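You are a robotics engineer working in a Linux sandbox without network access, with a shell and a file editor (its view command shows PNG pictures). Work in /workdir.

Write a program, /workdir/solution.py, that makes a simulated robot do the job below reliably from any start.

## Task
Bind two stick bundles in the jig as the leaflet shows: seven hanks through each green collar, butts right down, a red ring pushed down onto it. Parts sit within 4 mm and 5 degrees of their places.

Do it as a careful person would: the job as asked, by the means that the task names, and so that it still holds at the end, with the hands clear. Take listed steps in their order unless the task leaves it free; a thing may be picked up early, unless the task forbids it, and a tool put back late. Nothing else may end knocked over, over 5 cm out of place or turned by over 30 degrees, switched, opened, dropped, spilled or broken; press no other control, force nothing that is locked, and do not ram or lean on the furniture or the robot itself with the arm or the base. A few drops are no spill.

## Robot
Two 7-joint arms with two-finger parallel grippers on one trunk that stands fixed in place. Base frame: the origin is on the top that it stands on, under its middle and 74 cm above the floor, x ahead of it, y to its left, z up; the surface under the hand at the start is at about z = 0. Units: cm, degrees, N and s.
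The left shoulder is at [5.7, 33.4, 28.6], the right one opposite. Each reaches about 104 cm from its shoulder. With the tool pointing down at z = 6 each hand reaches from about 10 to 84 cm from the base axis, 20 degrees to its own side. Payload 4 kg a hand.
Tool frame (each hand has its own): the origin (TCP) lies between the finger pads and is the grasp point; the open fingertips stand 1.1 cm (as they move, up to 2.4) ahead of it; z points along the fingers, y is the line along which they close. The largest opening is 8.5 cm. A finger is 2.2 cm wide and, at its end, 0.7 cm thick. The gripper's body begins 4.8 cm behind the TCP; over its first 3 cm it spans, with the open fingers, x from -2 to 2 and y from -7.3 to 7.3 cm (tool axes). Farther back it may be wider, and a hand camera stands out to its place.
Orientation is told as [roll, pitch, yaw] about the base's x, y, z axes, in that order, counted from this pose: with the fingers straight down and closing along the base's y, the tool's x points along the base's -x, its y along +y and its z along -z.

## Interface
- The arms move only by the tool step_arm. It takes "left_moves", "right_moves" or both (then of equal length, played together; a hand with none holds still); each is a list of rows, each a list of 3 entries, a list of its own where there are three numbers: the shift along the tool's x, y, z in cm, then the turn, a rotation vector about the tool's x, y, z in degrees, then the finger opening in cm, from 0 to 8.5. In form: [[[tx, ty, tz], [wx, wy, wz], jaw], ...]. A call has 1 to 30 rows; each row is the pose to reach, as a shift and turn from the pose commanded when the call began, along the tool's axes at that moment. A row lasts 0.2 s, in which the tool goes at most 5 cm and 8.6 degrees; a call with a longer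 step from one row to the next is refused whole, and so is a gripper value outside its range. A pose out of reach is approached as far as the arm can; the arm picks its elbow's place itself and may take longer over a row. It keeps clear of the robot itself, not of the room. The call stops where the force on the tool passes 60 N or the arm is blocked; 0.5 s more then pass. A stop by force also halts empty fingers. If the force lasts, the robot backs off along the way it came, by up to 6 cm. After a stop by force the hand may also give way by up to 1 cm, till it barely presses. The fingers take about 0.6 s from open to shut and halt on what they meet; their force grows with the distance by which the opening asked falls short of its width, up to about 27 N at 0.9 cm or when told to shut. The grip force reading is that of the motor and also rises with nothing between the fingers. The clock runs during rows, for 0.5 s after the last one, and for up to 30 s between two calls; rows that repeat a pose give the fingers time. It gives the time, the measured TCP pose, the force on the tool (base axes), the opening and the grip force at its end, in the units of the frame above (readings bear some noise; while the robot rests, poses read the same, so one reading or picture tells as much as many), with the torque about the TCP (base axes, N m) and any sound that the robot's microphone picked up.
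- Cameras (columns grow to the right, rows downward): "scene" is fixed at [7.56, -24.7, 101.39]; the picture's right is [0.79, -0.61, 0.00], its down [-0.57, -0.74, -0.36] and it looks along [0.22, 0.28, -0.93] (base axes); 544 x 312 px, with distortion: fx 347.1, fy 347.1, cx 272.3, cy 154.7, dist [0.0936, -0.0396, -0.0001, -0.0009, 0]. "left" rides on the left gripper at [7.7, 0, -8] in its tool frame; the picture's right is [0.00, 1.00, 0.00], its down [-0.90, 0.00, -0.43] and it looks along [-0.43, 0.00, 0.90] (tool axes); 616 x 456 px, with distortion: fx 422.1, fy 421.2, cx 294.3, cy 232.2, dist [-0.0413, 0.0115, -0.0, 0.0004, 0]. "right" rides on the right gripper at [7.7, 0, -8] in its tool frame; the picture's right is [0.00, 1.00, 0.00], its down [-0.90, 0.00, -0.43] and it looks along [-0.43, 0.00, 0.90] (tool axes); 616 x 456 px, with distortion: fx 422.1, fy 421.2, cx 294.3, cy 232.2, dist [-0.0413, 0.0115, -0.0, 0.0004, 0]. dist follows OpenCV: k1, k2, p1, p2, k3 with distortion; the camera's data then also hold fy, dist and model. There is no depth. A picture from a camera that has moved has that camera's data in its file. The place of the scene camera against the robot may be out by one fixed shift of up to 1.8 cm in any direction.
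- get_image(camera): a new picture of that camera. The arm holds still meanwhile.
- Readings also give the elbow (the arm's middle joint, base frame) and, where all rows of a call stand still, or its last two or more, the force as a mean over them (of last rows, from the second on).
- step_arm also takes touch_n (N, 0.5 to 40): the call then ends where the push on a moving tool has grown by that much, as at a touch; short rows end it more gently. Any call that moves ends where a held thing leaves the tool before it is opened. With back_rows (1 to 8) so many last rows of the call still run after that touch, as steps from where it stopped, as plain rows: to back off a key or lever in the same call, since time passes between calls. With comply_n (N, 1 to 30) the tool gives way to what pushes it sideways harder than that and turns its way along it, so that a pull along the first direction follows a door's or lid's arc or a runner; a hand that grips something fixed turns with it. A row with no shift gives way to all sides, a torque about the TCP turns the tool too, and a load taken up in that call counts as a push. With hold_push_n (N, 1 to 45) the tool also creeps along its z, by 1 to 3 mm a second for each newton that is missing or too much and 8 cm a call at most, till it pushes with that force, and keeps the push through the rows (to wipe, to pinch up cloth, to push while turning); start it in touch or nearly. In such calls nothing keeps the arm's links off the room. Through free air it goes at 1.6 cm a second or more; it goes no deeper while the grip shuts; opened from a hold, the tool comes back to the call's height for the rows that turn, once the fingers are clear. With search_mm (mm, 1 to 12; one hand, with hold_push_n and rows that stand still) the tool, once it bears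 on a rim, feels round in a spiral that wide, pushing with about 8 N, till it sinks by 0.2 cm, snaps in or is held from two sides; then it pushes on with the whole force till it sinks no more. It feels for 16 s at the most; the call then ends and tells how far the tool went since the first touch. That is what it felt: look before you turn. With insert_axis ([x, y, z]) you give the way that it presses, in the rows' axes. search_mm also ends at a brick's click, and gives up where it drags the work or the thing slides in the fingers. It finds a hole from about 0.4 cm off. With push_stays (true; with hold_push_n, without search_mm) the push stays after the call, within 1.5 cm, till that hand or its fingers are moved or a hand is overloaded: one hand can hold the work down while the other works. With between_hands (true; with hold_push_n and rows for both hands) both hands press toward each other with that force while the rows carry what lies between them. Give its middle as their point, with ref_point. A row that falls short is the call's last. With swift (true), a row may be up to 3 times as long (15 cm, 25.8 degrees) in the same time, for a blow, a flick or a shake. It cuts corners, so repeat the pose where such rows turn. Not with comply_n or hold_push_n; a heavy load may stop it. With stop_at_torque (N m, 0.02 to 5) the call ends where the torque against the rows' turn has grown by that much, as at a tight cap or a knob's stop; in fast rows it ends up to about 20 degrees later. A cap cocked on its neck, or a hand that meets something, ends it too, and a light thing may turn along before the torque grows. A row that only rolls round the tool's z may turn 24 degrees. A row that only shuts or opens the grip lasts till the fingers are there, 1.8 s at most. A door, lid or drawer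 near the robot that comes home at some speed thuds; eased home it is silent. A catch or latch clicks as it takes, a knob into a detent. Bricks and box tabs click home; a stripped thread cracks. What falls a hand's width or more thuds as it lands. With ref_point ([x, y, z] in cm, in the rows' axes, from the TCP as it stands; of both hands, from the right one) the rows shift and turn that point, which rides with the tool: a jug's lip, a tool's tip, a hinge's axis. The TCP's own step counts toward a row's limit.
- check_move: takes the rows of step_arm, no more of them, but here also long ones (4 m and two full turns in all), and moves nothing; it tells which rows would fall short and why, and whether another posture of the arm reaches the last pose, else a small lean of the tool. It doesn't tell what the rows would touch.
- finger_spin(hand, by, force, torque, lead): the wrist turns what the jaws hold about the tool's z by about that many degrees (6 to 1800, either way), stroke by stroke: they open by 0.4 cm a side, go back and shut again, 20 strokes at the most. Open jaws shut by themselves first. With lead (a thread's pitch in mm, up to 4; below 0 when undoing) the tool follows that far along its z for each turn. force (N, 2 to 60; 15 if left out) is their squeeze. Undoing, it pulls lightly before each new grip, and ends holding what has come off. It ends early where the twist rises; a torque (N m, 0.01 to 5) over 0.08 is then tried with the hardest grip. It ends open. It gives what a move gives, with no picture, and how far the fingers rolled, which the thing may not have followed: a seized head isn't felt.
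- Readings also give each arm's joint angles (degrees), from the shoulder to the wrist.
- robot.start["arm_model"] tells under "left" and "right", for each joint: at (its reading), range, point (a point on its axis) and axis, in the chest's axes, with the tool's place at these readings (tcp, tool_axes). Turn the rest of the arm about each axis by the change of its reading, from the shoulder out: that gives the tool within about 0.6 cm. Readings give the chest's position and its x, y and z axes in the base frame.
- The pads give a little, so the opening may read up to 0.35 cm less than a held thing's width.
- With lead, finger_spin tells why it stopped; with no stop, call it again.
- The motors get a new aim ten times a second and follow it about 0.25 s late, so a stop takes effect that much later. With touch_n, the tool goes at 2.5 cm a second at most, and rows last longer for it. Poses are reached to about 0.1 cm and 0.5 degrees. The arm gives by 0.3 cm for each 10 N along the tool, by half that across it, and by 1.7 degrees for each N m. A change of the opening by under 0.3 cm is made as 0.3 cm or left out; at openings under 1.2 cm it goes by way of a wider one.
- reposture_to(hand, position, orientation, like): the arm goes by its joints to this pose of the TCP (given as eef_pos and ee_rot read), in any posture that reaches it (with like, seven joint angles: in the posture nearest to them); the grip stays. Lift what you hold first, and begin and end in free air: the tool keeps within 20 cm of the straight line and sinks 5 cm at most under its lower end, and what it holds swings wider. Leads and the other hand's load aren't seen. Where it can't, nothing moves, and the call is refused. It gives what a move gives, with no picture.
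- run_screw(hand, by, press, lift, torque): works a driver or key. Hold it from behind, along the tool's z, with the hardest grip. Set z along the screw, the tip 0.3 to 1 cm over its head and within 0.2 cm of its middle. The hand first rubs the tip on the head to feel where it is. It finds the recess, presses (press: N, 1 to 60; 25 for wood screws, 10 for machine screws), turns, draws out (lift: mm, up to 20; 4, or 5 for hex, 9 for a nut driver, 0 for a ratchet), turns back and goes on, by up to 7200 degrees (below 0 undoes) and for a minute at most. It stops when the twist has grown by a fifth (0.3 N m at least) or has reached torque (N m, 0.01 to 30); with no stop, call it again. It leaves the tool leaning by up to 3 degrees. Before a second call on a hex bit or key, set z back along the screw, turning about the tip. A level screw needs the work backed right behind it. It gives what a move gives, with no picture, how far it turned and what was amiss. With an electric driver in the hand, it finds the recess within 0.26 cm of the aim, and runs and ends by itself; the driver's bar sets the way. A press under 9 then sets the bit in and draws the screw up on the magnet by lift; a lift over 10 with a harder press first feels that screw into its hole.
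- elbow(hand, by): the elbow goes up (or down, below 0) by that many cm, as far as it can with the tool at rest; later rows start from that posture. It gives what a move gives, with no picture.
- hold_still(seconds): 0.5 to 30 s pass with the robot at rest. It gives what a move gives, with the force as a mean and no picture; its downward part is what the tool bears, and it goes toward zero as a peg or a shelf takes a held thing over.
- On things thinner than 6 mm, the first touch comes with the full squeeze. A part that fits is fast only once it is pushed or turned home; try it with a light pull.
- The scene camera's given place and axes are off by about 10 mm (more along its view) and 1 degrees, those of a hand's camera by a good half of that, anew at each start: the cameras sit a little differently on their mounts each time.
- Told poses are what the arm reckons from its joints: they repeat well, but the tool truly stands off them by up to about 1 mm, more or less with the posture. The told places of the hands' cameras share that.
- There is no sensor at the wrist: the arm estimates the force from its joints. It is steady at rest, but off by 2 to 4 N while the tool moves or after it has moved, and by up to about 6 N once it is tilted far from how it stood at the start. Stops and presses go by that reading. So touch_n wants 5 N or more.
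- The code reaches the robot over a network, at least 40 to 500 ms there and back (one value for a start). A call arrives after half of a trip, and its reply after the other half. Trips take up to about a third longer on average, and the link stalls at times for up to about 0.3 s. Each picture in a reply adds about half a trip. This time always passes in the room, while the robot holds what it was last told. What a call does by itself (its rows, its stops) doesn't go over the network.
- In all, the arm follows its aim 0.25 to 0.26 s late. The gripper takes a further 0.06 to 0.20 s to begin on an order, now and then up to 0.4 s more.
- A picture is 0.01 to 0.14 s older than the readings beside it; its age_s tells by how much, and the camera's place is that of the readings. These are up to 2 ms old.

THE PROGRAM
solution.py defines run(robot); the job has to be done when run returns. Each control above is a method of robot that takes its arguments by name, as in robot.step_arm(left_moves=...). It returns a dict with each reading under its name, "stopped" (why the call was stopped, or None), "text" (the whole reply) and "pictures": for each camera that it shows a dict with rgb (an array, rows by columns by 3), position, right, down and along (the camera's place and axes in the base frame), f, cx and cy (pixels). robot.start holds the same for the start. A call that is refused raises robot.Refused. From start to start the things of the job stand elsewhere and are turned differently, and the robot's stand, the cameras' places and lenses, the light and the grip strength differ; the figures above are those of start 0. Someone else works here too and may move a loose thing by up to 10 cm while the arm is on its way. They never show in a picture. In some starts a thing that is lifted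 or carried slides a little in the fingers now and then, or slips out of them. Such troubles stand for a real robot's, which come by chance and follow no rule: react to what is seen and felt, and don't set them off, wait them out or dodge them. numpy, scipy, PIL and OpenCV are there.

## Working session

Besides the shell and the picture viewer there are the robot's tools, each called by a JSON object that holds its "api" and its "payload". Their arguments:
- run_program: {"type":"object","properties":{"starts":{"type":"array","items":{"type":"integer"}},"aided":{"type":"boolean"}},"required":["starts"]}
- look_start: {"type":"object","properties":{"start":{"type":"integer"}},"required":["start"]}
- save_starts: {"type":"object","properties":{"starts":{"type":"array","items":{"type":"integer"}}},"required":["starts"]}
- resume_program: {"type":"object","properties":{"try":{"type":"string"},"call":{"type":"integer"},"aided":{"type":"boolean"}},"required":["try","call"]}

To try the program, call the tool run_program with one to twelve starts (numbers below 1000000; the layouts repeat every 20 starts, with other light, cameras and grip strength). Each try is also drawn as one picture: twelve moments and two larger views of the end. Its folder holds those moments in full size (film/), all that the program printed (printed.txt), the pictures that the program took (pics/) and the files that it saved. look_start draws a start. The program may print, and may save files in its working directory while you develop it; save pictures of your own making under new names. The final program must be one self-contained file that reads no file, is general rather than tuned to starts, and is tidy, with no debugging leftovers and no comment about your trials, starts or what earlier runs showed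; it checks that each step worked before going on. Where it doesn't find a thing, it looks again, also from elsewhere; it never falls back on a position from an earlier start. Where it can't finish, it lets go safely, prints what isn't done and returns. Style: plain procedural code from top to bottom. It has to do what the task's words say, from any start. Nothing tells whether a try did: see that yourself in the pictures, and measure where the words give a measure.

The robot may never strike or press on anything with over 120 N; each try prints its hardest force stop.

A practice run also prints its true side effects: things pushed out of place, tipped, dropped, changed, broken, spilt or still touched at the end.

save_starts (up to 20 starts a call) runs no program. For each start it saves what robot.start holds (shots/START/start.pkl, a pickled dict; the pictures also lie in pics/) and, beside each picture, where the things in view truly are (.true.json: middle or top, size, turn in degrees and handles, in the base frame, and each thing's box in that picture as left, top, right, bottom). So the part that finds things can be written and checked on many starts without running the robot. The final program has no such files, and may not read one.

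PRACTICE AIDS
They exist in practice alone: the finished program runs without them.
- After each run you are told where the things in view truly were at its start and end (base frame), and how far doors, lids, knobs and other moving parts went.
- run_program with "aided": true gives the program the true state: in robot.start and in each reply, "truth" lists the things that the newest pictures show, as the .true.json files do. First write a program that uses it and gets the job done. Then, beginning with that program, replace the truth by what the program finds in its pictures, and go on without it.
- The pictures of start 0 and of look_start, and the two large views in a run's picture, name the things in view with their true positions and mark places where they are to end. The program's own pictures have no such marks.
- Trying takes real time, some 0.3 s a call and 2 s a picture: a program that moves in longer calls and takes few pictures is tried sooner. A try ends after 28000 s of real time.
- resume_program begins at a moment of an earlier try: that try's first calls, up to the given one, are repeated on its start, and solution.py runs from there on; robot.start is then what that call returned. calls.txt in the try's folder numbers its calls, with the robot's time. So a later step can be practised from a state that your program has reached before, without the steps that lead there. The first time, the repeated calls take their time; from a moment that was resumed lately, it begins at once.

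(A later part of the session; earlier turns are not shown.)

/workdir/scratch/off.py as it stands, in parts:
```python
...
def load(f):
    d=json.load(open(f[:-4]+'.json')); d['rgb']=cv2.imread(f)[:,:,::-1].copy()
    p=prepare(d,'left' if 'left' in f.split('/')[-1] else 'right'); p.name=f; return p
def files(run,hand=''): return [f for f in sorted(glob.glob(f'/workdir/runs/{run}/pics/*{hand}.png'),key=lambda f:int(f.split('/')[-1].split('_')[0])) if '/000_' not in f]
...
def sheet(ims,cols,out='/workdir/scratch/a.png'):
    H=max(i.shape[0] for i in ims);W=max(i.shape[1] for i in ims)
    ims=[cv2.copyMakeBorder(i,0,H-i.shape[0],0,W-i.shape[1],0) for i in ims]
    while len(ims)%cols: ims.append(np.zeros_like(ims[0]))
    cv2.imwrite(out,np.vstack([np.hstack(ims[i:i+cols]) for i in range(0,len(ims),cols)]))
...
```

```bash
cd /workdir && sed -n 400,746p src/d_job.py
```

```text
        way = [steered(hand, butt, spot + (COLLAR_TOP_Z + 2.4) * UP) for spot in spots + [target]]
        move(hand, *way, step=1.6)
        low = steered(hand, butt, target)
        low[2] = RELEASE_Z + 1.1 * abs(np.sin(np.radians(low[4])))
        entered = move(hand, low, step=0.16, touch=6)
        note('hank in', hand, bearing, butt, in_base(hand, butt) - target, entered, bot.now[hand + '_force'])
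        if entered:
            jaws(hand, 2.2)
            if jaws(hand, 0) < 0.3:
                move(hand, lifted(bot.aim[hand], 31))
                return
            bot.held[hand] = width(hand)
            note('hank stayed up', width(hand))
        move(hand, *way[::-1], start, step=1.6)
    raise Mishap('a hank would not go into its cell')


def search_hank(spot):
    """Looks for a fallen hank round a spot. Returns its top and the direction to its butt, or None."""
    def look_round(place, offsets):
        hand = 'left' if place[1] > 0 else 'right'
        x, y = np.clip(place[0], 24, 42), abs(place[1])
        for pic in views(hand, [(x + dx, y + dy, 50, 90, 18) for dx, dy in offsets]):
            blank_out(pic, standing_hanks())
            yield pic

    pics = list(look_round(spot, ((0, 0), (10, 8), (-10, 8), (-10, -12), (10, -12))))
    found = find_hank(pics, spot)
    if found is None or found[2] < 0.75:
        middle = spot if found is None else found[0] + found[1] * HANK_LENGTH / 2
        pics += look_round(middle, ((-8, -2), (0, 15), (15, 0), (0, -17)))
        found = find_hank(pics, spot)
    bot.bands = {kind: loose_bands(pics, kind) for kind in HEIGHT}
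    park(bot.working)
    return found and found[:2]


def approach(hand, way, opening):
    """Follows a way to a fallen hank, feeling for the last of it, and shuts the fingers on it."""
    take_turn(hand)
    jaws(hand, opening)
    bot.failed.append(way[-1])
    move(hand, *way[:-1])
    if not move(hand, way[-1], step=0.4, touch=7):
        if np.linalg.norm((bot.aim[hand] - way[-1])[:3]) > 0.6:
            raise Mishap('the fingers met something beside a fallen hank')
        move(hand, shifted(bot.aim[hand], -0.15 * tool_axes(way[-1])[:, 2]))
    grasp(hand, 0.7, 1.5)


def take_by_top(side, top, down):
    """Takes a hank that stands or leans by its top end. Returns the hand."""
    choices = []
    for hand in SIDE:
        grips = [pointing(top + 0.5 * down, yaw, down) for yaw in SIDE[hand] * YAWS]
        ways = [[*way, grip] for grip in grips for way in routes(hand, shifted(grip, -5 * down))]
        choices += options(hand, ways, top - 3 * UP, 0, HANK_OPENING, 4 * (hand != side))
    hand, way = best_way(choices)
    approach(hand, way, HANK_OPENING)
    upright = posed((top + HANK_LENGTH * down) * [1, 1, 0] + CARRY_Z * UP, bot.aim[hand][3])
    move(hand, shifted(bot.aim[hand], 3.5 * UP), upright, step=2)
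    return hand


def take_by_shaft(side, top, down):
    """Takes a lying hank across its shaft and hands its top end to the other hand. Returns that hand."""
    choices = []
    for hand, length in product(SIDE, (12.5, 10, 15, 17.5, 20, 22)):
        spot, ways = top + length * down, []
        spot[2] = max(spot[2], HANK_R)
        for yaw, lean in product(yaws_along(hand, np.degrees(np.arctan2(down[1], down[0]))), (0, -15, 15)):
            pose = posed(spot, yaw, lean - np.degrees(np.arctan(down[2] / (down @ turned(yaw))[0])))
            ahead = tool_axes(pose)[:, 2]
            grip = lifted(shifted(pose, -1.5 * ahead), 0.2 - 2.4 * ahead[2] + 1.1 * np.hypot(*ahead[:2]))
            ways += [[*way, grip] for way in routes(hand, shifted(grip, -5 * ahead))]
        choices += options(hand, ways, spot - HANK_R * UP, 0, HANK_OPENING, abs(length - 12) / 8 + 4 * (hand == side))
    hand, way = best_way(choices)
    approach(hand, way, HANK_OPENING)
    top, down = in_tool(hand, top) * [1, 0, 1], down @ measured(hand)[1] * [1, 0, 1]
    move(hand, shifted(bot.aim[hand], 6 * UP), step=1.5)
    return hand_over(hand, top, down)


def hand_over(giver, top, down):
    """Holds a hank (top and direction in the giver's axes) aslant, so that the other hand can take its top end."""
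    taker, slant = OTHER[giver], np.degrees(np.arctan2(down[0], down[2]))
    meeting, along = np.array([28, 0, 47.0]), np.array([0, SIDE[giver], -1]) / np.sqrt(2)
    pose = posed(meeting, 90 * SIDE[giver], -45 - slant) if slant < 0 else posed(meeting, 270 * SIDE[giver], 45 - slant)
    pose = shifted(pose, -tool_axes(pose) @ top)
    lowest = min(in_base(giver, end)[2] for end in (top, top + HANK_LENGTH * down)) - bot.aim[giver][2]
    high = lifted(bot.aim[giver], BUNDLE_TOP_Z + 4 - lowest)
    level = posed([meeting[0], 8 * SIDE[giver], high[2]], high[3], np.copysign(90, slant) - slant)
    with suppress(Short):
        move(giver, high, step=3)
    move(giver, 0.8 * high + 0.2 * level, level, [*level[:3], pose[3]], [*level[:2], 40, *pose[3:]], pose, step=3)
    grip = pointing(in_base(giver, top) + 0.3 * along, 180 * SIDE[taker], along)
    jaws(taker, 6.5)
    way = [posed((meeting[0], 18 * SIDE[taker], 42), grip[3]), shifted(grip, -11 * along)]
    move(taker, *way, shifted(grip, -5 * along))
    try:
        if not move(taker, grip, step=0.5, touch=12):
            raise Mishap('the fingers met the hank as it was handed over')
        grasp(taker, 0.7, 1.5)
    except Mishap:
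        move(taker, *way[::-1])
        park(taker)
        raise
    jaws(giver, 4)
    move(giver, shifted(pose, -9 * tool_axes(pose)[:, 2]))
    take_turn(taker)
    before = stand(taker, taker)
    move(taker, [*before[:2], grip[2]], lifted(before, grip[2]), before, step=3)
    return taker


def take_fallen(side, top, down):
    """Takes a hank that has fallen and holds it upright. Returns the hand."""
    if down[2] < -0.64:
        with suppress(NoWay):
            hand = take_by_top(side, top, down)
    if not any(bot.held.values()):
        hand = take_by_shaft(side, top, down)
    bot.failed.pop()
    empty = min(set(range(len(HOLES))) - set(bot.holes[hand]), default=0)
    bot.origin[hand] = posed(hole(hand, empty) * [1, 1, 0] + HANK_GRIP_Z * UP, work_yaw(hand))
    return hand


def add_hank(side):
    """Adds a hank to a bundle: a fallen one if it can be had, else the next from the rack."""
    hand, strays = side, bot.strays[side]
    free = [bearing for bearing in CELLS if bearing not in bot.cells[side]]
    if strays:
        bot.shaken = True
        found = search_hank(strays[-1])
        if not found and not bot.holes[side] and apart(strays[-1], socket(side, 0)) > BORE_R:
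            places = (at(bot.jig[side], x, y, 0) for x, y in ((-8, 15), (-8, -15), (10, 30), (10, -30)))
            found = next(filter(None, map(search_hank, places)), None)
        note('EVENT found', found)
        top, down = found or (strays[-1] * [1, 1, 0] + BUNDLE_TOP_Z * UP, -UP)
        butt = top + HANK_LENGTH * down
        if apart(butt, socket(side, 0)) < BORE_R and down[2] < -0.98 and top[2] < BUNDLE_TOP_Z + 1:
            bot.cells[side].append(min(free, key=lambda bearing: apart(butt, cell(side, bot.jig[side], bearing))))
            strays.pop()
            return
        if found:
            strays[-1] = (top + butt) / 2
        if found and (bot.setbacks < 4 or not bot.holes[side]):
            with suppress(NoWay):
                hand = take_fallen(side, top, down)
    if not bot.held[hand]:
        if not bot.holes[side]:
            raise NoWay('a fallen hank could not be ' + ('reached' if found else 'found'))
        take_turn(side)
        take_hank(side)
    bearing = free[0] if hand == side or free[0] is None else free[-1]
    carry_hank(hand, side)
    set_hank(hand, side, bearing)
    strays.pop()
    bot.cells[side].append(bearing)


# ---------------------------------------------------------------- step 4: the rings

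HOOKS = ((120, 0.4), (195, 0.4), (150, 0.7), (210, 0.7), (90, 0.7), (240, 0.5))


def ring_angles(hand, turn):
    """The yaw and pitch of a hand that comes from its own side, turned by so much to come from the front."""
    return work_yaw(hand) - SIDE[hand] * turn, 62


def ring_seat(side, jig):
    """The centre of a ring that rests on its collar."""
    return socket(side, COLLAR_TOP_Z + HEIGHT['ring'] / 2, jig)


def ring_pose(hand, centre, lean, target):
    """The present pose, leaned by a rotation vector and shifted to have the held ring's centre at the target."""
    axes = Rotation.from_rotvec(lean, degrees=True).as_matrix() @ tool_axes(bot.aim[hand])
    roll, pitch, yaw = Rotation.from_matrix(axes * [-1, 1, -1]).as_euler('xyz', degrees=True)
    return shifted(posed(target, yaw, pitch, roll), bot.aim[hand][:3] - measured(hand)[0] - axes @ centre)


def thread_ring(hand, centre):
    """Hooks the tilted ring behind the tips on one side, draws them in and slides it down round the bundle.

    Where it lands on a tip, or sticks because it has shut a hank out, it is lifted off and begins from
    another side. Returns its centre in the tool's axes, and the jig's place.
    """
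    for bearing, swing in islice(bot.hooks[hand], len(HOOKS)):
        centre, jig = held_band(hand, 'ring', centre)
        tips = socket(hand, BUNDLE_TOP_Z + HEIGHT['ring'] / 2, jig)
        low = around(hand, jig, bearing, 1) - socket(hand, 0, jig)
        back, *way = [ring_pose(hand, centre, tilt * np.cross(UP, low), tips + out * low + up * UP)
                      for out, up, tilt in ((0, 2.5, 0), (1.1, 1.2, 15), (1.1, 0, 15), (-swing, -0.1, 15),
                                            (-swing, -0.9, 15), (0, -1.8, 0), (0, -3, 0))]
        move(hand, way[0])
        if move(hand, *way[1:], step=0.15, touch=7):
            move(hand, steered(hand, centre, ring_seat(hand, jig) + UP), step=0.7, touch=12)
        note('thread', swing, bearing, not bot.now['stopped'], in_base(hand, centre) - tips, bot.now[hand + '_force'])
        if in_base(hand, centre)[2] < ring_seat(hand, jig)[2] + 2:
            return centre, jig
        move(hand, lifted(bot.aim[hand], way[0][2]), back, step=1.5)
    raise Mishap('the ring would not go over the bundle')


def side_view(hand, z, turn=30):
    """A picture of the hand's bundle from the side, with the fingers pointing at a height on it."""
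    pose = band_grip('ring', socket(hand, z), *ring_angles(hand, turn))
    pose = shifted(pose, -12 * tool_axes(pose)[:, 2])
    if apart(pose, bot.aim[hand]) > 13 or abs(pose[4] - bot.aim[hand][4]) > 20:
        move(hand, lifted(bot.aim[hand], TRAVEL_Z), lifted(pose, TRAVEL_Z))
    with suppress(Mishap):
        move(hand, pose)
    return look(hand)


def ring_on_bundle(hand, z):
    """The height of a ring round the hand's bundle, looked for near a height; None if there is none."""
    pic = side_view(hand, z)
    return ring_height(pic, socket(hand, 0, jig_in(pic)))


def take_ring_again(side, height):
    """Takes a ring that has slipped onto a bundle, clear of any hank that it has shut out.

    One that hangs aslant on the tips is laid on the table instead.
    """
    pics, near = [side_view(side, height, turn) for turn in (0, 30)], socket(side, height + HEIGHT['ring'] / 2)
    centre, axis, _ = band_pose(pics, 'ring', near)
    if centre[2] < BUNDLE_TOP_Z - 4:
        centre = fit_band(pics, 'ring', near, UP, (0.3, 0.3, 1))[0]
    elif axis[2] < 0.9:
        lay_flat(side, 'ring', (centre, axis))
        raise Mishap('the ring hung on the tips of the bundle')
    centre[2] = max(centre[2], COLLAR_TOP_Z + HEIGHT['ring'] / 2 + 0.2)
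    angles = [ring_angles(side, turn) for turn in (30, 15, 0, -15, -30)]
    for pair in sorted(angles, key=lambda pair: abs((centre - socket(side, 0)) @ turned(pair[0])[:, 1]) // 0.3):
        with suppress(NoWay):
            return pick_band(side, 'ring', (centre, UP), [pair])[0]
    raise NoWay('the ring on the bundle could not be reached')


def take_ring(side):
    """Takes a loose ring from the side, by way of the rack's top. Returns its centre in the tool's axes."""
    band = survey(side, 'ring')
    if apart(band[0], shelf(side)) > 2 or band[1][2] < 1:
        bring_band(side, 'ring', band, lambda _: shelf(side))
        park(side)
        band = (shelf(side) + UP * HEIGHT['ring'] / 2, UP)
    return pick_band(side, 'ring', band, [ring_angles(side, turn) for turn in (0, 10, 20)])[0]


def fit_ring(side):
    """Puts a ring over a bundle, unless one is round it already, and pushes it down onto the collar."""
    angles, jig = ring_angles(side, 30), bot.jig[side]
    jaws(side, 8.5)
    park(side)
    height = ring_on_bundle(side, 17)
    centre = take_ring(side) if height is None else take_ring_again(side, height)
    bot.origin[side] = band_grip('ring', shelf(side), *ring_angles(side, 10))
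    if height is None or height > COLLAR_TOP_Z + 2:
        above = band_grip('ring', socket(side, BUNDLE_TOP_Z + 1.5), *angles)
        move(side, lifted(bot.aim[side], TRAVEL_Z), lifted(above, TRAVEL_Z), above)
        centre, jig = thread_ring(side, centre)
    move(side, steered(side, centre, ring_seat(side, jig) - 0.8 * UP), step=0.1, touch=10)
    note('ring down', in_base(side, centre) - ring_seat(side, jig), bot.now['stopped'] is not None)
    jaws(side, 8.5)
    height = ring_on_bundle(side, COLLAR_TOP_Z)
    if height is None or height > COLLAR_TOP_Z + 0.6:
        raise Mishap('the ring does not rest on the collar')
    bot.rings.append(side)


def straighten(side):
    """Gathers a bundle's tips over the middle of its socket from two sides, so that no hank is left leaning."""
    top, other_sides = socket(side, BUNDLE_TOP_Z + 0.5), (0, -60, 60)[bot.setbacks % 3]
    park(side)
    jaws(side, 7.5)
    for turn, across in ((90, 3.2), (0, 3.0)):
        pose = posed(top, work_yaw(side) + (turn + other_sides) * SIDE[side])
        move(side, lifted(bot.aim[side], 32), lifted(pose, 32))
        if not move(side, pose, step=0.6, touch=10):
            raise Mishap('the fingers met the tips of the bundle')
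        jaws(side, across)
        note('straighten', width(side), bot.now[side + '_force'], bot.now[side + '_finger_force'])
        jaws(side, 7.5)


# ---------------------------------------------------------------- the job

def clear_hands():
    """After a mishap: sets down what the hands hold and takes them aside."""
    for hand in sorted(SIDE, key=lambda hand: bot.held[hand]):
        for action in (put_back, park):
            with suppress(Mishap):
                action(hand)


def attempt(step, side, tries=8):
    """Does a step, and begins it again after a mishap or a picture that no fit can be made to."""
    for count in range(tries):
        bot.setbacks = count
        try:
            take_turn(side)
            return step(side)
        except (Mishap, ValueError) as mishap:
            note('MISHAP', step.__name__, side, mishap)
            if isinstance(mishap, Slip) and step is add_hank:
                bot.strays[side][-1] = bot.aim[bot.working][:3]
            clear_hands()
            if count == tries - 1:
                raise


def run(robot):
    bot.robot, bot.now, bot.working, bot.collars, bot.rings = robot, robot.start, None, [], []
    bot.aim, bot.sent, bot.origin, bot.mount, bot.jig, bot.rack = {}, {}, {}, {}, {}, {}
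    bot.jaw, bot.held, bot.failed, bot.shaken = dict.fromkeys(SIDE, 8.5), dict.fromkeys(SIDE, 0), [], False
    bot.holes = {side: list(range(len(HOLES))) for side in SIDE}
    bot.cells, bot.strays = {side: [] for side in SIDE}, {side: [] for side in SIDE}
    bot.bands, bot.hooks = {kind: [] for kind in HEIGHT}, {side: cycle(HOOKS) for side in SIDE}
    try:
        for hand in SIDE:
            take_bearings(hand)
            park(hand)
        for hand in SIDE:
            attempt(learn_jig, hand)
            attempt(learn_rack, hand)
        for side in ('right', 'left'):
            attempt(seat_collar, side)
        for side in ('left', 'right'):
            attempt(add_hank, side)
        for side in ('right', 'left'):
            for _ in range(6):
                attempt(add_hank, side)
        for side in ('left', 'right'):
            for step in (straighten, fit_ring, straighten):
                attempt(step, side)
        park(bot.working)
        print('Both bundles are bound.')
    except (Mishap, ValueError) as mishap:
        print(f'Stopped: {mishap}.')
        for side in SIDE:
            print(f'Not done on the {side}: {int(side not in bot.collars)} collar, '
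                  f'{len(CELLS) - len(bot.cells[side])} hanks, {int(side not in bot.rings)} ring.')
```

```bash
cd /workdir && cat src/c_motion.py src/ba_stray.py
```

```text
# ---------------------------------------------------------------- moving

def posed(point, yaw, pitch=0.0, roll=0.0):
    return np.array([*point, yaw, pitch, roll], float)


def pointing(point, yaw, direction):
    """The pose with the fingers along a direction."""
    x, y, z = direction @ turned(yaw)
    return posed(point, yaw, np.degrees(np.arctan2(-x, -z)), np.degrees(np.arcsin(y)))


def tool_axes(pose):
    return Rotation.from_euler('xyz', pose[..., [5, 4, 3]], degrees=True).as_matrix() * [-1, 1, -1]


def measured(hand):
    """The tool's point and axes as the arm reads them."""
    turn = Rotation.from_euler('xyz', bot.now[hand + '_ee_rot'], degrees=True)
    return np.array(bot.now[hand + '_eef_pos']), turn.as_matrix() * [-1, 1, -1]


def take_bearings(hand):
    """Makes the pose that the arm reads the one that moves begin from."""
    roll, pitch, yaw = bot.now[hand + '_ee_rot']
    bot.sent[hand] = measured(hand)
    bot.aim[hand] = posed(bot.sent[hand][0], yaw, pitch, roll)


def width(hand):
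    return bot.now[hand + '_gripper_width']


def between(poses, step, turn):
    """Poses along the straight lines through the given ones, without the first."""
    rows = [max(np.linalg.norm(change[:3]) / step, abs(change[3:]).sum() / turn) for change in np.diff(poses, axis=0)]
    return np.concatenate([np.linspace(a, b, int(count) + 2)[1:] for a, b, count in zip(poses, poses[1:], rows)])


def rows_for(hand, way):
    point, axes = bot.sent[hand]
    return {hand + '_moves': [[((pose[:3] - point) @ axes).tolist(),
                               Rotation.from_matrix(axes.T @ tool_axes(pose)).as_rotvec(degrees=True).tolist(),
                               bot.jaw[hand]] for pose in way]}


def astray(hand, pose):
    """How far the tool is off a pose, in units of what is normal."""
    point, axes = measured(hand)
    return np.maximum(np.linalg.norm(point - pose[..., :3], axis=-1) / 0.3,
                      np.linalg.norm(axes - tool_axes(pose), axis=(-1, -2)) / 0.025)


def order(control, **arguments):
    try:
        return getattr(bot.robot, control)(**arguments)
    except bot.robot.Refused as refusal:
        raise Mishap(f'{control} was refused: {refusal}') from refusal


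def play(hand, way, **until):
    """One call of the arm along the way. Keeps track of the commanded pose; tells whether it got there."""
    bot.now = order('step_arm', **rows_for(hand, way), **until)
    reached = way[-1]
    short = 'out of reach' in bot.now['text'] and astray(hand, reached) > 1
    if bot.now['stopped'] or short:
        line = between([bot.aim[hand], *way], 0.05, 0.2)
        reached = line[astray(hand, line).argmin()]
    bot.aim[hand], bot.sent[hand] = reached, measured(hand) if short else (reached[:3], tool_axes(reached))
    if bot.held[hand] and width(hand) < 0.5 * bot.held[hand]:
        bot.held[hand] = 0
        raise Slip('the part slipped out of the fingers')
    if short:
        raise Short('the arm could not reach its pose')
    return not bot.now['stopped']


def move(hand, *poses, step=4.0, touch=None):
    """Goes through the poses; short ones keep the angles before them. With touch (N), False tells of one."""
    full = [bot.aim[hand]]
    for pose in poses:
        full.append(np.array([*pose, *full[-1][len(pose):]], float))
    way = between(full, step, 8)
    for first in range(0, len(way), 30):
        if not play(hand, way[first:first + 30], **({'touch_n': touch} if touch else {})):
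            if touch:
                return False
            raise Mishap(bot.now['stopped'])
    if not touch and astray(hand, way[-1]) > 1:
        note('ASTRAY', hand, astray(hand, way[-1]))
        bot.sent[hand] = measured(hand)
        play(hand, way[-1:])
    return True


def shifted(pose, shift):
    return pose + posed(shift, 0)


def lifted(pose, z):
    return shifted(pose, UP * max(0, z - pose[2]))


def jaws(hand, opening):
    """Sets the opening and returns the width reached."""
    bot.jaw[hand], bot.held[hand] = float(opening), 0
    play(hand, [bot.aim[hand]])
    return width(hand)


def grasp(hand, least, most):
    """Shuts the fingers on a part whose width has to lie between least and most."""
    opening = bot.jaw[hand]
    if not least < jaws(hand, 0) < most:
        jaws(hand, opening)
        raise Mishap('the fingers did not close on the part')
    bot.held[hand], bot.origin[hand] = width(hand), bot.aim[hand]


def in_tool(hand, point):
    origin, axes = measured(hand)
    return (point - origin) @ axes


def in_base(hand, point):
    origin, axes = measured(hand)
    return origin + axes @ point


def steered(hand, point, target):
    """The pose that brings a point of the tool to the target, at the present angles."""
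    return shifted(bot.aim[hand], target - in_base(hand, point))


def look(hand):
    return prepare(order('get_image', camera=hand)['pictures'][hand], hand)


def view(target, height, yaw, pitch):
    """The pose in which the camera looks at a spot of the table from a height."""
    axes = tool_axes(posed((0, 0, 0), yaw, pitch))
    along = axes @ [-np.sin(np.radians(CAMERA_TILT)), 0, np.cos(np.radians(CAMERA_TILT))]
    return posed([*target[:2], 0] + along * height / along[2] - axes @ CAMERA, yaw, pitch)


def park(hand):
    """Raises the hand, takes it aside and sets the arm in its elbow-up posture."""
    home = posed((38, 42 * SIDE[hand], 44), 90 * SIDE[hand])
    for pose in (lifted(bot.aim[hand], 37), home):
        with suppress(Mishap):
            move(hand, pose)
        with suppress(Mishap):
            bot.now = order('reposture_to', hand=hand, position=home[:3].tolist(), orientation=[0, 0, home[3]],
                            like=[-16, 3, 0, 80, 0, 98, 106])
            if not bot.now['stopped']:
                bot.aim[hand], bot.sent[hand] = home, (home[:3], tool_axes(home))
                return
            take_bearings(hand)
    if astray(hand, home) > 5:
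        raise Mishap('the arm could not be taken aside')


def reachable(hand, way):
    reply = order('check_move', **rows_for(hand, between([bot.aim[hand], *way], 40, 100)))
    if 'every row is in reach' not in reply['text']:
        note('CHECK', hand, way[-1], reply['text'][:300])
    return 'every row is in reach' in reply['text']


def take_turn(hand):
    """Clears the work area for a hand."""
    if bot.working == OTHER[hand]:
        park(OTHER[hand])
    bot.working = hand


# ---------------------------------------------------------------- keeping clear of things

def rod(a, b, radius):
    """A rod as a row of balls (x, y, z, radius)."""
    points = np.linspace(a, b, int(np.linalg.norm(np.subtract(a, b)) / radius) + 2)
    return np.column_stack([points, np.full(len(points), radius)])


def hand_shape(opening):
    """The hand with its camera and its wrist as balls, in the tool's axes."""
    pad, tip = opening / 2, 2.4 - opening / 9
    half = np.array([(0.5, pad + 0.4, tip - 0.6, 0.7), (-0.5, pad + 0.4, tip - 0.6, 0.7),
                     (0, pad + 0.9, tip - 2.2, 1.2), (0, 2.4 + 0.37 * opening, -2.8, 2.0),
                     (0, 4.4 + opening / 9, -6.7, 2.2), (5.8, 2.6, -15.5, 2.6)])
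    return np.concatenate([half, half * [1, -1, 1, 1], rod((0, 0, -12), (0, 0, -27), 3.9),
                           [(0, 0, -8, 3.0), (-4, 0, -10.2, 2.6), (7.9, 0, -10, 2.2), (0, 0, -WRIST, 5.5)]])


ROBOT = np.concatenate([rod((0, 0, 0), (0, 0, 3), 5.8), rod((4.5, 0, 10), (-8, 0, 10), 3.5),
                        rod((1, 0, 10), (-13, 0, 66), 2.6)] + [rod((6, y, 0), (6, y, 29), 5.5) for y in (-33, 33)])


def standing_hanks():
    """The hanks in the racks and in the sockets, as balls."""
    things = [np.zeros((0, 4))]
    for side in SIDE:
        things += [np.linspace([*hole(side, i) + 3 * UP, 0.8], [*hole(side, i) + [0.8, 0, 24.5], 1.5], 30)
                   for i in bot.holes[side]]
        things += [np.linspace([*cell(side, bot.jig[side], bearing) + 5 * UP, 0.8],
                               [*cell(side, bot.jig[side], bearing) + 26 * UP, 1.1], 30) for bearing in bot.cells[side]]
    return np.concatenate(things)


def obstacles(hand, spot, bare):
    """What the hand has to keep clear of when it works at a spot; low things don't count for a bare way round it."""
    jig = bot.jig[hand]
    things = [rod(at(jig, x, -12, 0), at(jig, x, 12, 0), 1.3) for x in (-3, 3)]
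    for side in SIDE:
        things += [[(*socket(side, 1.5, jig), 3.4), (*socket(side, 4, jig), 2.7)]]
        things += [rod(at(bot.rack[side], x, -7.5, 1.6), at(bot.rack[side], x, 7.5, 1.6), 2.5) for x in (-2.3, 2.3)]
    things += [[(*centre - 0.5 * UP, 2.6)] for bands in bot.bands.values() for centre, _ in bands]
    things = np.concatenate(things)
    matter = (np.linalg.norm(things[:, :2] - spot[:2], axis=1) >= bare) & (things[:, 2] + things[:, 3] > spot[2] + 0.8)
    y = 33 * SIDE[OTHER[hand]]
    return np.concatenate([things[matter], standing_hanks(), ROBOT, rod((6, y, 29), (8, y, 70), 5.5)])


def before_leaflet(hand, points):
    """How far points lie before the nearest place in which the leaflet may lean behind the jig."""
    ahead = (points - [*bot.jig[hand][:2], 0]) @ turned(bot.jig[hand][2])
    return 0.87 * (10.5 - ahead[..., 0]) + 0.5 * ahead[..., 2]


def margins(hand, poses, shape, things, room):
    """How far, at the worst of the poses, the arm keeps from things, from the leaflet and from its joints' ends.

    The leaflet is known to stand farther back by room.
    """
    axes, shoulder = tool_axes(poses), np.array([6, 33 * SIDE[hand], 28.6])
    wrist = poses[:, :3] - WRIST * axes[:, :, 2]
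    span = np.linalg.norm(wrist - shoulder, axis=1, keepdims=True)
    out = (wrist - shoulder) / span
    normal = np.cross(UP, out) / np.linalg.norm(out[:, :2], axis=1, keepdims=True)
    cosine = np.clip((UPPER_ARM ** 2 + span ** 2 - FOREARM ** 2) / (2 * UPPER_ARM * span), -1, 1)
    elbow = shoulder + UPPER_ARM * (cosine * out + np.sqrt(1 - cosine ** 2) * np.cross(out, normal))
    hinge = np.cross(wrist - elbow, axes[:, :, 2])

    def angle(a, b):
        return np.degrees(np.arctan2(np.linalg.norm(np.cross(a, b), axis=1), (a * b).sum(1)))

    bend = angle(wrist - elbow, axes[:, :, 2])
    joints = [span - 25, 70.5 - span, (bend - 10) / 4, (118 - bend) / 4, (130 - angle(hinge, normal)) / 4,
              np.maximum(165 - angle(hinge, -axes[:, :, 1]), 0) / 4]
    balls = np.concatenate([poses[:, None, :3] + shape[:, :3] @ axes.transpose(0, 2, 1),
                            np.linspace(wrist, elbow, 6, axis=1)[:, 1:]], 1).reshape(-1, 3)
    radii = np.tile(np.r_[shape[:, 3], [5.0] * 5], len(poses))
    distance, nearest = KDTree(things[:, :3]).query(balls, 10)
    leaflet = np.maximum(before_leaflet(hand, balls) + room, balls[:, 2] - 28)
    return np.array([((distance - things[nearest, 3]).min(1) - radii).min(), (leaflet - radii).min(),
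                     *map(np.min, joints)])


def routes(hand, goal):
    """Ways to a pose: up to a low or a high level, across directly or by the front of the jig, and down."""
    front = posed(at(bot.jig[hand], -5, SIDE[hand] * SOCKET_Y, 0), 90 * SIDE[hand], goal[4])
    return [[lifted(bot.aim[hand], z), *[lifted(pose, z) for pose in via], lifted(goal, z), goal]
            for z, via in ((13, []), (TRAVEL_Z, []), (TRAVEL_Z, [front]))]


def options(hand, ways, spot, bare, opening, dislike=0.0):
    """The clear ones among a hand's ways to work at a spot, as (cost, hand, way)."""
    things, shape, clear = obstacles(hand, spot, bare), hand_shape(opening), []
    room = max(0, bare - 0.8 - before_leaflet(hand, spot))
    for way in ways:
        gaps = margins(hand, between([bot.aim[hand], *way], 3, 12), shape, things, room)
        yaw, pitch, roll = way[-1][3:]
        plainness = np.hypot(pitch, roll) / 30 + abs(yaw - 90 * SIDE[hand]) / 100 + len(way) / 4
        plainness += way[0][2] / 8 if bot.held[hand] else 0
        failures = sum(np.linalg.norm((way[-1] - pose) * [1, 1, 1, 0.05, 0.1, 0.1]) < 2 for pose in bot.failed)
        if gaps.min() > -0.3:
            clear.append(((np.maximum(2.5 - gaps, 0) ** 2).sum() + plainness + 3 * failures + dislike, hand, way))
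    return clear


def best_way(choices):
    """The hand and the way of the cheapest option that is in the arm's reach."""
    for _, hand, way in sorted(choices, key=lambda choice: choice[0])[:15]:
        note('way', hand, len(choices), len(way), way[0][2], way[-1], _)
        if reachable(hand, way):
            return hand, way
    raise NoWay('there is no clear way to the part')


# ---------------------------------------------------------------- a hank that has fallen

def blank_out(pic, standing):
    """Marks what tells nothing of a fallen hank: the open fingers, the collars and the standing hanks (balls)."""
    rows, columns = pic.red.shape
    pic.blank = cv2.dilate(band_mask(pic, 'collar'), np.ones((5, 5), np.uint8))
    pic.blank[int(0.64 * rows):, abs(np.arange(columns) - pic.shot['cx']) > 0.2 * columns] = 1
    eye, axes = camera(pic)
    centres, radii = standing[:, :3], standing[:, 3]
    for pixel, depth, radius in zip(project(pic, centres), (centres - eye) @ axes[:, 2], radii):
        cv2.circle(pic.blank, (int(pixel.real), int(pixel.imag)), int(radius * pic.shot['f'] / max(depth, 5)), 1, -1)


def in_view(pic, pixels):
    return inside(pic, pixels) & (sample(pic.blank, pixels, 0) == 0)


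def straw_cloud(pics, spot, contrast):
    """Points round the spot that show as thin straw from every side, with at least that contrast."""
    grid = np.mgrid[-36:36:0.5, -36:36:0.5].reshape(2, -1).T + spot[:2]
    cloud = []
    for z in np.arange(HANK_R, 30, 0.6):
        points, votes = np.column_stack([grid, np.full(len(grid), z)]), np.zeros((2, len(grid)))
        for pic in pics:
            size = int(pic.shot['f'] / max(pic.origin[2] - z, 12)) * 2 + 1
            thin = cv2.morphologyEx(pic.straw, cv2.MORPH_TOPHAT, np.ones((size, size), np.uint8))
            pixels = project(pic, points)
            shown, found = in_view(pic, pixels), sample(thin, pixels, 0) > contrast
            votes += [shown & found, shown & ~found]
            alive = votes[1] <= len(pics) // 5
            points, votes = points[alive], votes[:, alive]
        cloud.append(points[votes[0] >= 3 + votes[1]])
    return np.concatenate(cloud)


def strip(pics, point, direction, marks):
    """How far a strip as wide as a hank stands out from both its sides, per picture and mark along a line."""
    points, contrast = point + marks[:, None] * direction, []
    for pic in pics:
        across = np.cross(point - camera(pic)[0], direction)
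        offsets = np.outer([-0.3, 0, 0.3, -0.9, 0.9], across / np.linalg.norm(across))
        pixels = project(pic, points + offsets[:, None])
        values = sample(pic.straw, pixels)
        contrast.append(np.ma.array(values[:3].mean(0) - values[3:].max(0), mask=~in_view(pic, pixels[1])))
    return np.ma.array(contrast)


def straight_runs(cloud):
    """Lines (point, direction) through the longest straight runs of a cloud."""
    dice = np.random.default_rng(0)
    for _ in range(6):
        if len(cloud) < 20:
            return
        best = (0, None)
        for a, b in cloud[dice.integers(len(cloud), size=(500, 2))]:
            if 5 < np.linalg.norm(b - a) < HANK_LENGTH:
                direction = (b - a) / np.linalg.norm(b - a)
                near = np.linalg.norm(np.cross(cloud - a, direction), axis=1) < 0.7
                length = len(np.unique(((cloud[near] - a) @ direction).round())) + near.sum() / 100
                if length > best[0]:
                    best = (length, near)
        if best[0] < 9:
            return
        point = cloud[best[1]].mean(0)
        direction = np.linalg.svd(cloud[best[1]] - point, full_matrices=False)[2][0]
        yield point, direction
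        cloud = cloud[np.linalg.norm(np.cross(cloud - point, direction), axis=1) > 1.6]


def fit_run(pics, point, direction):
    """Fits a hank's length of a line to the pictures. Returns its middle, direction and quality."""
    half = np.arange(-12, 12.1, 0.5)

    def quality(middle, way):
        shown = np.tanh(strip(pics, middle, way, half) / 0.15).clip(0)
        return np.mean(shown.sum(0).filled(0) / np.maximum(shown.count(0), 2))

    for _ in range(2):
        point = max((point + t * direction for t in np.arange(-12, 12.1, 0.5)), key=lambda p: quality(p, direction))
        sideways = np.linalg.svd(direction[None])[2][1:]

        def line(v):
            way = direction + v[2:] @ sideways / 12
            return point + v[:2] @ sideways, way / np.linalg.norm(way)

        fit = minimize(lambda v: -quality(*line(v)), np.zeros(4), method='Nelder-Mead',
                       options={'initial_simplex': 0.5 * np.eye(5, 4), 'xatol': 0.02})
        point, direction = line(fit.x)
    shown = np.tanh(strip(pics, point, direction, half) / 0.15).clip(0)
    return point, direction, np.mean((shown.sum(0).filled(0) - 1.5).clip(0) / (np.maximum(shown.count(0), 3) - 1.5))


def hank_ends(pics, middle, direction):
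    """The top of the hank along a line and its direction to the butt, and how well its ends and ties show."""
    marks = np.arange(-20, 20, 0.05)
    contrast, straw = strip(pics, middle, direction, marks), []
    for pic in pics:
        toward = np.cross(direction, np.cross(camera(pic)[0] - middle, direction))
        surface = middle + marks[:, None] * direction + HANK_R * toward / np.linalg.norm(toward)
        straw.append(sample(pic.yellow, project(pic, surface)))
    rise, dip = (np.tanh(np.ma.array(slope, mask=contrast.mask).mean(0).filled(0)) for slope in (
        gaussian_filter1d(contrast.data.clip(0, 0.4), 6, order=1) / 0.015,
        gaussian_filter1d(straw, 5, order=2) / 0.002))

    def score(centre, sign):
        butt, *ties, top = centre + sign * (HANK_LENGTH / 2 - np.array([0, *TIES, HANK_LENGTH]))
        ends = sign * (0.5 * np.interp(top, marks, rise) - np.interp(butt, marks, rise))
        return np.interp(ties, marks, dip).sum() + ends - 0.02 * centre ** 2

    signs = (-1, 1) if abs(direction[2]) < 0.4 else (-np.sign(direction[2]),)
    centre, sign = max(product(np.arange(-6, 6, 0.05), signs), key=lambda pair: score(*pair))
    note('ends', centre, score(centre, sign), max(score(c, -sign) for c in np.arange(-6, 6, 0.05)))
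    return middle + (centre - sign * HANK_LENGTH / 2) * direction, sign * direction, score(centre, sign)


def find_hank(pics, spot):
    """The fallen hank that the pictures show best round a spot, as (top, direction to the butt, quality), or None."""
    runs = [fit_run(pics, *line) for faint in (0.14, 0.07) for line in straight_runs(straw_cloud(pics, spot, faint))]
    note('runs', *[f'{np.round(m, 1)} {np.round(d, 2)} {q:.2f}' for m, d, q in runs if q > 0.15])
    for middle, direction, quality in sorted(runs, key=lambda run: -run[2]):
        if quality > 0.25 and -2 < middle[2] - abs(direction[2]) * HANK_LENGTH / 2 < 9:
            top, down, marks = hank_ends(pics, middle, direction)
            if marks > 0.75:
                return top, down, quality
    return None
```

```bash
cd /workdir && cat scratch/off.py | head -40; python3 - <<'E'
import json,glob
fs=sorted(glob.glob('runs/062_start272/pics/*.json'))
fs=[f for f in fs if not f.endswith('true.json')]
out=[]
for f in fs:
    j=json.load(open(f))
    p=j.get('position')
    out.append(f"{f.split('/')[-1][:5]}:{p[0]:.0f},{p[1]:.0f},{p[2]:.0f}")
print(len(out)); print(' '.join(out[40:130]))
E
```

```text
import glob, json, sys, cv2, numpy as np
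np.set_printoptions(precision=2, suppress=True, linewidth=200)
def note(*a): print(*[np.round(x,2) if isinstance(x,(float,np.floating)) else x for x in a])
for f in sorted(glob.glob('/workdir/src/[a-y]*_*.py')): exec(compile(open(f).read(), f, 'exec'))
bot.mount={'left':np.zeros(6),'right':np.zeros(6)}
def load(f):
    d=json.load(open(f[:-4]+'.json')); d['rgb']=cv2.imread(f)[:,:,::-1].copy()
    p=prepare(d,'left' if 'left' in f.split('/')[-1] else 'right'); p.name=f; return p
def files(run,hand=''): return [f for f in sorted(glob.glob(f'/workdir/runs/{run}/pics/*{hand}.png'),key=lambda f:int(f.split('/')[-1].split('_')[0])) if '/000_' not in f]
def overlay(p,X,sc=2,col=(0,255,0),im=None):
    if im is None: im=cv2.resize(p.shot['rgb'][:,:,::-1],None,fx=sc,fy=sc,interpolation=cv2.INTER_CUBIC)
    U=X if np.iscomplexobj(X) else project(p,np.reshape(X,(-1,3)))
    for u in np.ravel(U):
        if abs(u)<3000: cv2.circle(im,(int(((u.real+.5)*sc-.5)*16),int(((u.imag+.5)*sc-.5)*16)),14,col,-1,cv2.LINE_AA,4)
    return im
def sheet(ims,cols,out='/workdir/scratch/a.png'):
    H=max(i.shape[0] for i in ims);W=max(i.shape[1] for i in ims)
    ims=[cv2.copyMakeBorder(i,0,H-i.shape[0],0,W-i.shape[1],0) for i in ims]
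    while len(ims)%cols: ims.append(np.zeros_like(ims[0]))
    cv2.imwrite(out,np.vstack([np.hstack(ims[i:i+cols]) for i in range(0,len(ims),cols)]))
import pickle
def shot_at(run,n):
    """the picture of call n, with bot set to the state at that time"""
    shots=pickle.load(open(f'/workdir/runs/{run}/shots.pkl','rb'))
    i=[s['n'] for s in shots].index(n); s=shots[i]
    vars(bot).update(pickle.loads(s['state'])); bot.now=s['now']
    fs=[f for f in files(run,s['camera']) if np.allclose(json.load(open(f[:-4]+'.json'))['position'],s['position'],atol=.02)]
    p=load(fs[0] if len(fs)==1 else min(fs,key=lambda f:abs(files(run).index(f)-i))); p.truth=s['truth']; return p
import re
def pic_before(run,t):
    """number of the last picture before the note at time t, and the numbers of that note"""
    n=None
    for l in open(f'/workdir/runs/{run}/log.txt'):
        m=re.match(r' *#(\d+) pic',l)
        if m: n=int(m.group(1))
        if l.strip().startswith(str(t)) and 'refine' not in l: return n,[float(x) for x in re.findall(r'-?\d+\.?\d*(?:e-?\d+)?',l)][1:]
312
1048_:27,-20,50 104_r:30,-11,33 1053_:24,4,50 1056_:34,12,50 1059_:14,12,50 1062_:14,-8,50 1065_:34,-8,50 1068_:16,2,50 1071_:24,19,50 1074_:39,4,50 1077_:24,-13,50 1085_:24,-12,50 1088_:34,-20,50 1091_:14,-20,50 1094_:14,-0,50 1097_:34,-0,50 1100_:16,-10,50 1103_:24,-27,50 1106_:39,-12,50 1109_:24,5,50 110_l:27,1,55 1116_:39,19,50 1119_:49,27,50 1122_:29,27,50 1125_:29,7,50 1128_:49,7,50 1131_:31,17,50 1134_:39,34,50 1137_:54,19,50 113_l:27,29,55 1140_:39,2,50 1148_:40,-27,50 1151_:50,-35,50 1154_:30,-35,50 1157_:30,-15,50 1160_:50,-15,50 1163_:32,-25,50 1166_:40,-42,50 1169_:55,-27,50 116_l:21,5,52 1172_:40,-10,50 1183_:27,-3,50 1186_:37,5,50 1189_:17,5,50 1192_:17,-15,50 1195_:37,-15,50 1198_:19,-5,50 1201_:27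,12,50 1204_:42,-3,50 1207_:27,-20,50 120_l:14,-9,55 1213_:24,4,50 1216_:34,12,50 1219_:14,12,50 1222_:14,-8,50 1225_:34,-8,50 1228_:16,2,50 1231_:24,19,50 1234_:39,4,50 1237_:24,-13,50 123_l:38,0,52 1244_:24,-12,50 1247_:34,-20,50 1250_:14,-20,50 1253_:14,-0,50 1256_:34,-0,50 1259_:16,-10,50 1262_:24,-27,50 1265_:39,-12,50 1268_:24,5,50 1286_:28,-3,50 1289_:38,5,50 128_l:13,-4,18 1292_:18,5,50 1295_:18,-15,50 1298_:38,-15,50 1301_:20,-5,50 1304_:28,12,50 1307_:43,-3,50 130_l:14,-3,13 1310_:28,-20,50 136_l:30,-8,24 144_l:30,3,33 152_l:22,-5,41 170_r:22,-3,41 184_r:22,-3,41 198_r:22,-3,41 211_r:22,-3,41 225_r:22,-3,41 238_r:22,-3,41
```

```bash
cd /workdir && cat > scratch/lp.py <<'E'
import json,glob,sys
fs=sorted(glob.glob(f'/workdir/runs/{sys.argv[1]}/pics/*.json'),key=lambda f:int(f.split('/')[-1].split('_')[0]))
fs=[f for f in fs if not f.endswith('true.json')]
a,b=int(sys.argv[2]),int(sys.argv[3])
out=[];prev=None
for f in fs:
    n=int(f.split('/')[-1].split('_')[0])
    if not a<=n<=b: continue
    p=json.load(open(f)).get('position'); h=f.split('/')[-1].split('_')[1][0]
    if abs(p[2]-50)<0.6:
        if prev!='S': out.append(f'[{n}{h} search')
        else: out[-1]+='.'
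        prev='S'; continue
    prev=None
    out.append(f"{n}{h}:{p[0]:.0f},{p[1]:.0f},{p[2]:.0f}")
print(' '.join(out))
E
python3 scratch/lp.py 062_start272 140 2000; echo; python3 scratch/lp.py 062_start271 140 2000
```

```text
144l:30,3,33 152l:22,-5,41 170r:22,-3,41 184r:22,-3,41 198r:22,-3,41 211r:22,-3,41 225r:22,-3,41 238r:22,-3,41 251r:22,-3,41 267l:22,-5,41 280l:22,-5,41 293l:22,-5,41 [302l search........ 342l:22,-5,41 [352l search........ 391l:22,-5,41 [401l search........ 439l:22,-5,41 [449l search.........................................................................................................................................................................................................................................

144l:35,8,33 155l:35,8,33 163l:27,1,41 180r:27,2,41 193r:27,2,41 207r:27,2,41 221r:27,2,41 234r:27,2,41 247r:27,2,41 260r:27,2,41 275l:27,1,41 [296l search................... 456l:27,1,41 [465l search.... 492l:27,1,41 [501l search.... 538l:27,1,41 [547l search........................ 752l:27,1,41 [761l search................... 944l:27,1,41 960l:27,1,41 983l:42,21,36 986l:27,1,55 989l:27,29,55 992l:21,6,52 995l:14,-8,55 998l:38,0,52 1002l:18,10,14 1004l:18,12,9 1009l:28,14,20 1020l:39,30,23 1022l:39,25,21 1026l:37,12,41 1035l:42,21,25 1065r:42,-19,36 1068r:27,-1,55 1071r:27,-29,55 1074r:21,-6,52 1077r:14,9,55 1080r:38,-0,52 1085r:20,-14,11 1087r:19,-18,6 1092r:43,-34,17 1103r:39,-27,23 1105r:39,-23,20 1109r:36,-10,41 1117r:42,-19,25
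```

```bash
cd /workdir && python3 - <<'E'
import sys; sys.path.insert(0,'scratch')
from off import *
fs=files('062_start272','left')
pick=[280,293,302,305,342,352,355,391,401,439,449,452]
ims=[]
for f in fs:
    n=int(f.split('/')[-1].split('_')[0])
    if n in pick:
        im=cv2.resize(cv2.imread(f),None,fx=.7,fy=.7,interpolation=cv2.INTER_AREA); cv2.putText(im,str(n),(5,20),0,.6,(0,255,255),2); ims.append(im)
sheet(ims,4)
E
sed -n '270,450p' runs/062_start272/calls.txt | awk '{printf "%s:%s ", $1, substr($4,1,1) substr($4,6,1)}' | head -c 1800
```

```text
270:c_ 271:sa 272:gm 273:c_ 274:sa 275:gm 276:c_ 277:sa 278:gm 279:c_ 280:sa 281:gm 282:c_ 283:sa 284:gm 285:c_ 286:sa 287:gm 288:sa 289:rt 290:sa 291:sa 292:sa 293:sa 294:sa 295:sa 296:sa 297:sa 298:sa 299:sa 300:gm 301:sa 302:sa 303:sa 304:sa 305:sa 306:sa 307:sa 308:c_ 309:sa 310:gm 311:c_ 312:sa 313:gm 314:c_ 315:sa 316:gm 317:c_ 318:sa 319:gm 320:c_ 321:sa 322:gm 323:c_ 324:sa 325:gm 326:c_ 327:sa 328:gm 329:c_ 330:sa 331:gm 332:c_ 333:sa 334:gm 335:sa 336:rt 337:sa 338:sa 339:sa 340:sa 341:sa 342:sa 343:sa 344:sa 345:sa 346:sa 347:gm 348:sa 349:sa 350:sa 351:sa 352:sa 353:sa 354:c_ 355:sa 356:gm 357:c_ 358:sa 359:gm 360:c_ 361:sa 362:gm 363:c_ 364:sa 365:gm 366:c_ 367:sa 368:gm 369:c_ 370:sa 371:gm 372:c_ 373:sa 374:gm 375:c_ 376:sa 377:gm 378:c_ 379:sa 380:gm 381:sa 382:rt 383:sa 384:sa 385:sa 386:sa 387:sa 388:sa 389:sa 390:sa 391:sa 392:sa 393:gm 394:sa 395:sa 396:sa 397:sa 398:sa 399:sa 400:c_ 401:sa 402:gm 403:c_ 404:sa 405:gm 406:c_ 407:sa 408:gm 409:c_ 410:sa 411:gm 412:c_ 413:sa 414:gm 415:c_ 416:sa 417:gm 418:c_ 419:sa 420:gm 421:c_ 422:sa 423:gm 424:c_ 425:sa 426:gm 427:sa 428:rt 429:c_ 430:sa 431:gm 432:c_ 433:sa 434:gm 435:c_ 436:sa 437:gm 438:c_ 439:sa 440:gm 441:c_ 442:sa 443:gm 444:c_ 445:sa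 446:gm 447:c_ 448:sa 449:gm 450:c_ 
```

View /workdir/scratch/a.png

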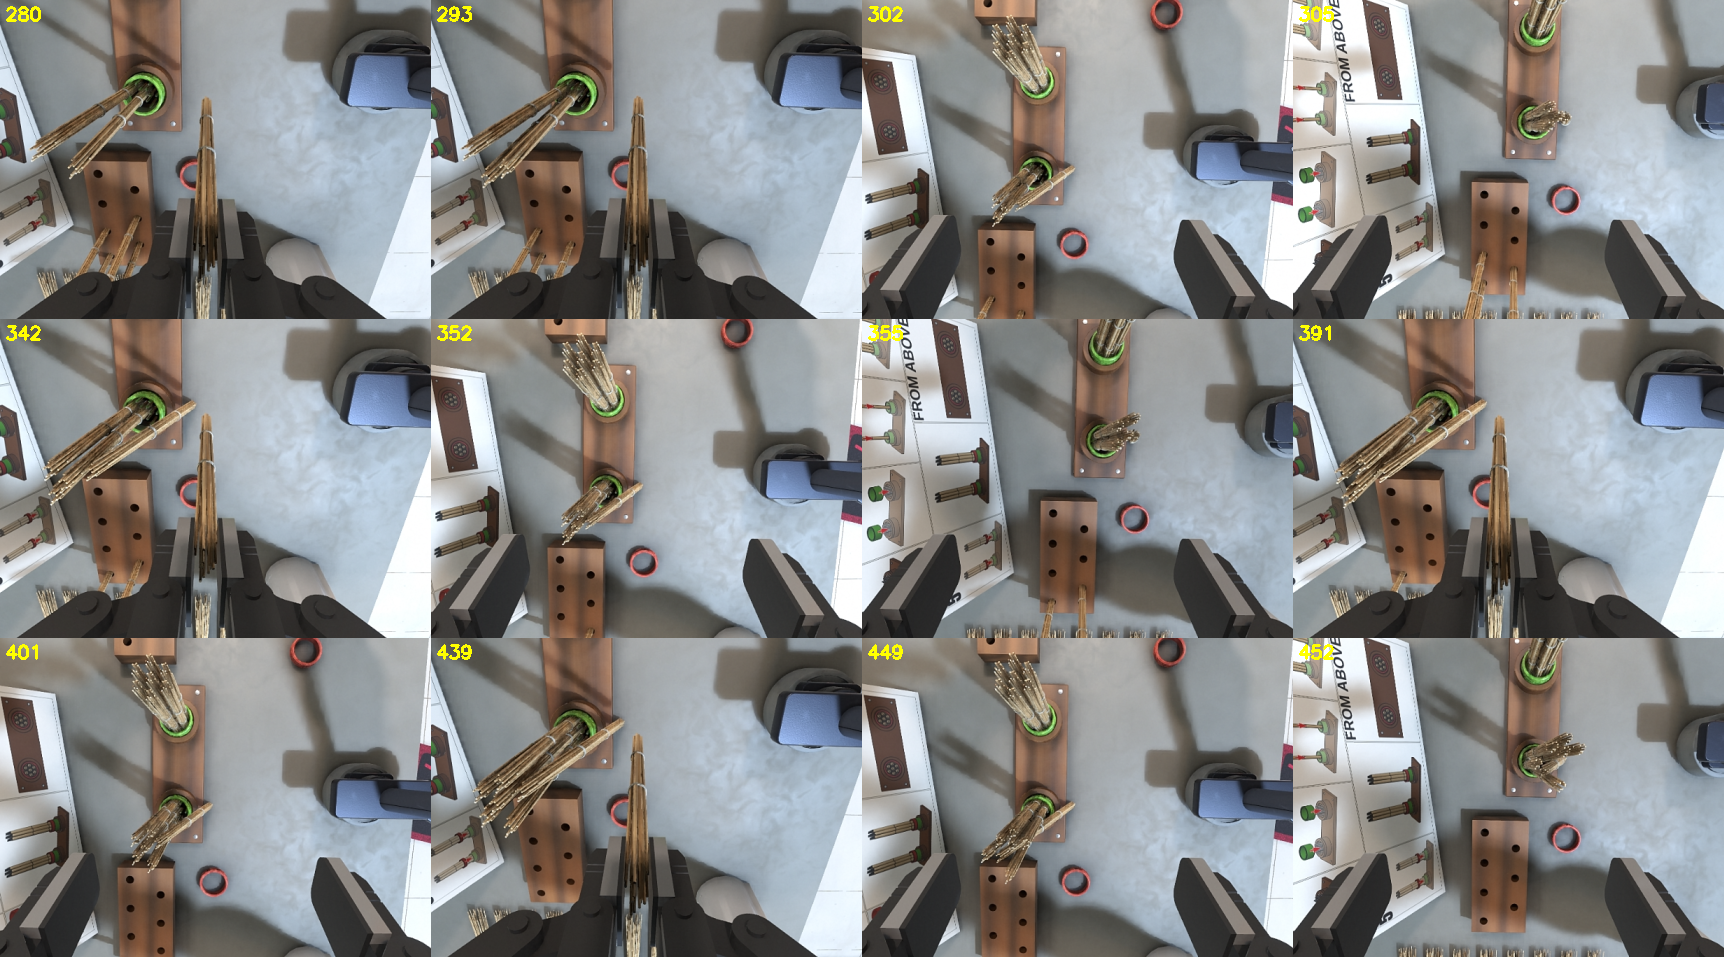

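```bash
cd /workdir && python3 - <<'E'
import sys; sys.path.insert(0,'scratch')
from off import *
fs=files('062_start271','left')
ns=[int(f.split('/')[-1].split('_')[0]) for f in fs]
print([n for n in ns if 270<n<965])
pick=[275,296,299,456,465,492,501,538,547,752,761,944]
ims=[]
for f in fs:
    n=int(f.split('/')[-1].split('_')[0])
    if n in pick:
        im=cv2.resize(cv2.imread(f),None,fx=.7,fy=.7,interpolation=cv2.INTER_AREA); cv2.putText(im,str(n),(5,20),0,.6,(0,255,255),2); ims.append(im)
sheet(ims,4)
E
```

```text
[275, 296, 299, 302, 305, 308, 346, 349, 353, 356, 359, 380, 383, 386, 389, 392, 430, 433, 436, 439, 442, 456, 465, 468, 471, 474, 478, 492, 501, 504, 507, 510, 513, 538, 547, 550, 553, 556, 559, 579, 582, 585, 588, 591, 629, 632, 635, 638, 641, 678, 681, 684, 687, 690, 726, 729, 732, 735, 738, 752, 761, 764, 767, 770, 773, 811, 814, 817, 820, 823, 859, 862, 865, 868, 871, 907, 910, 913, 916, 919, 944, 960]
```

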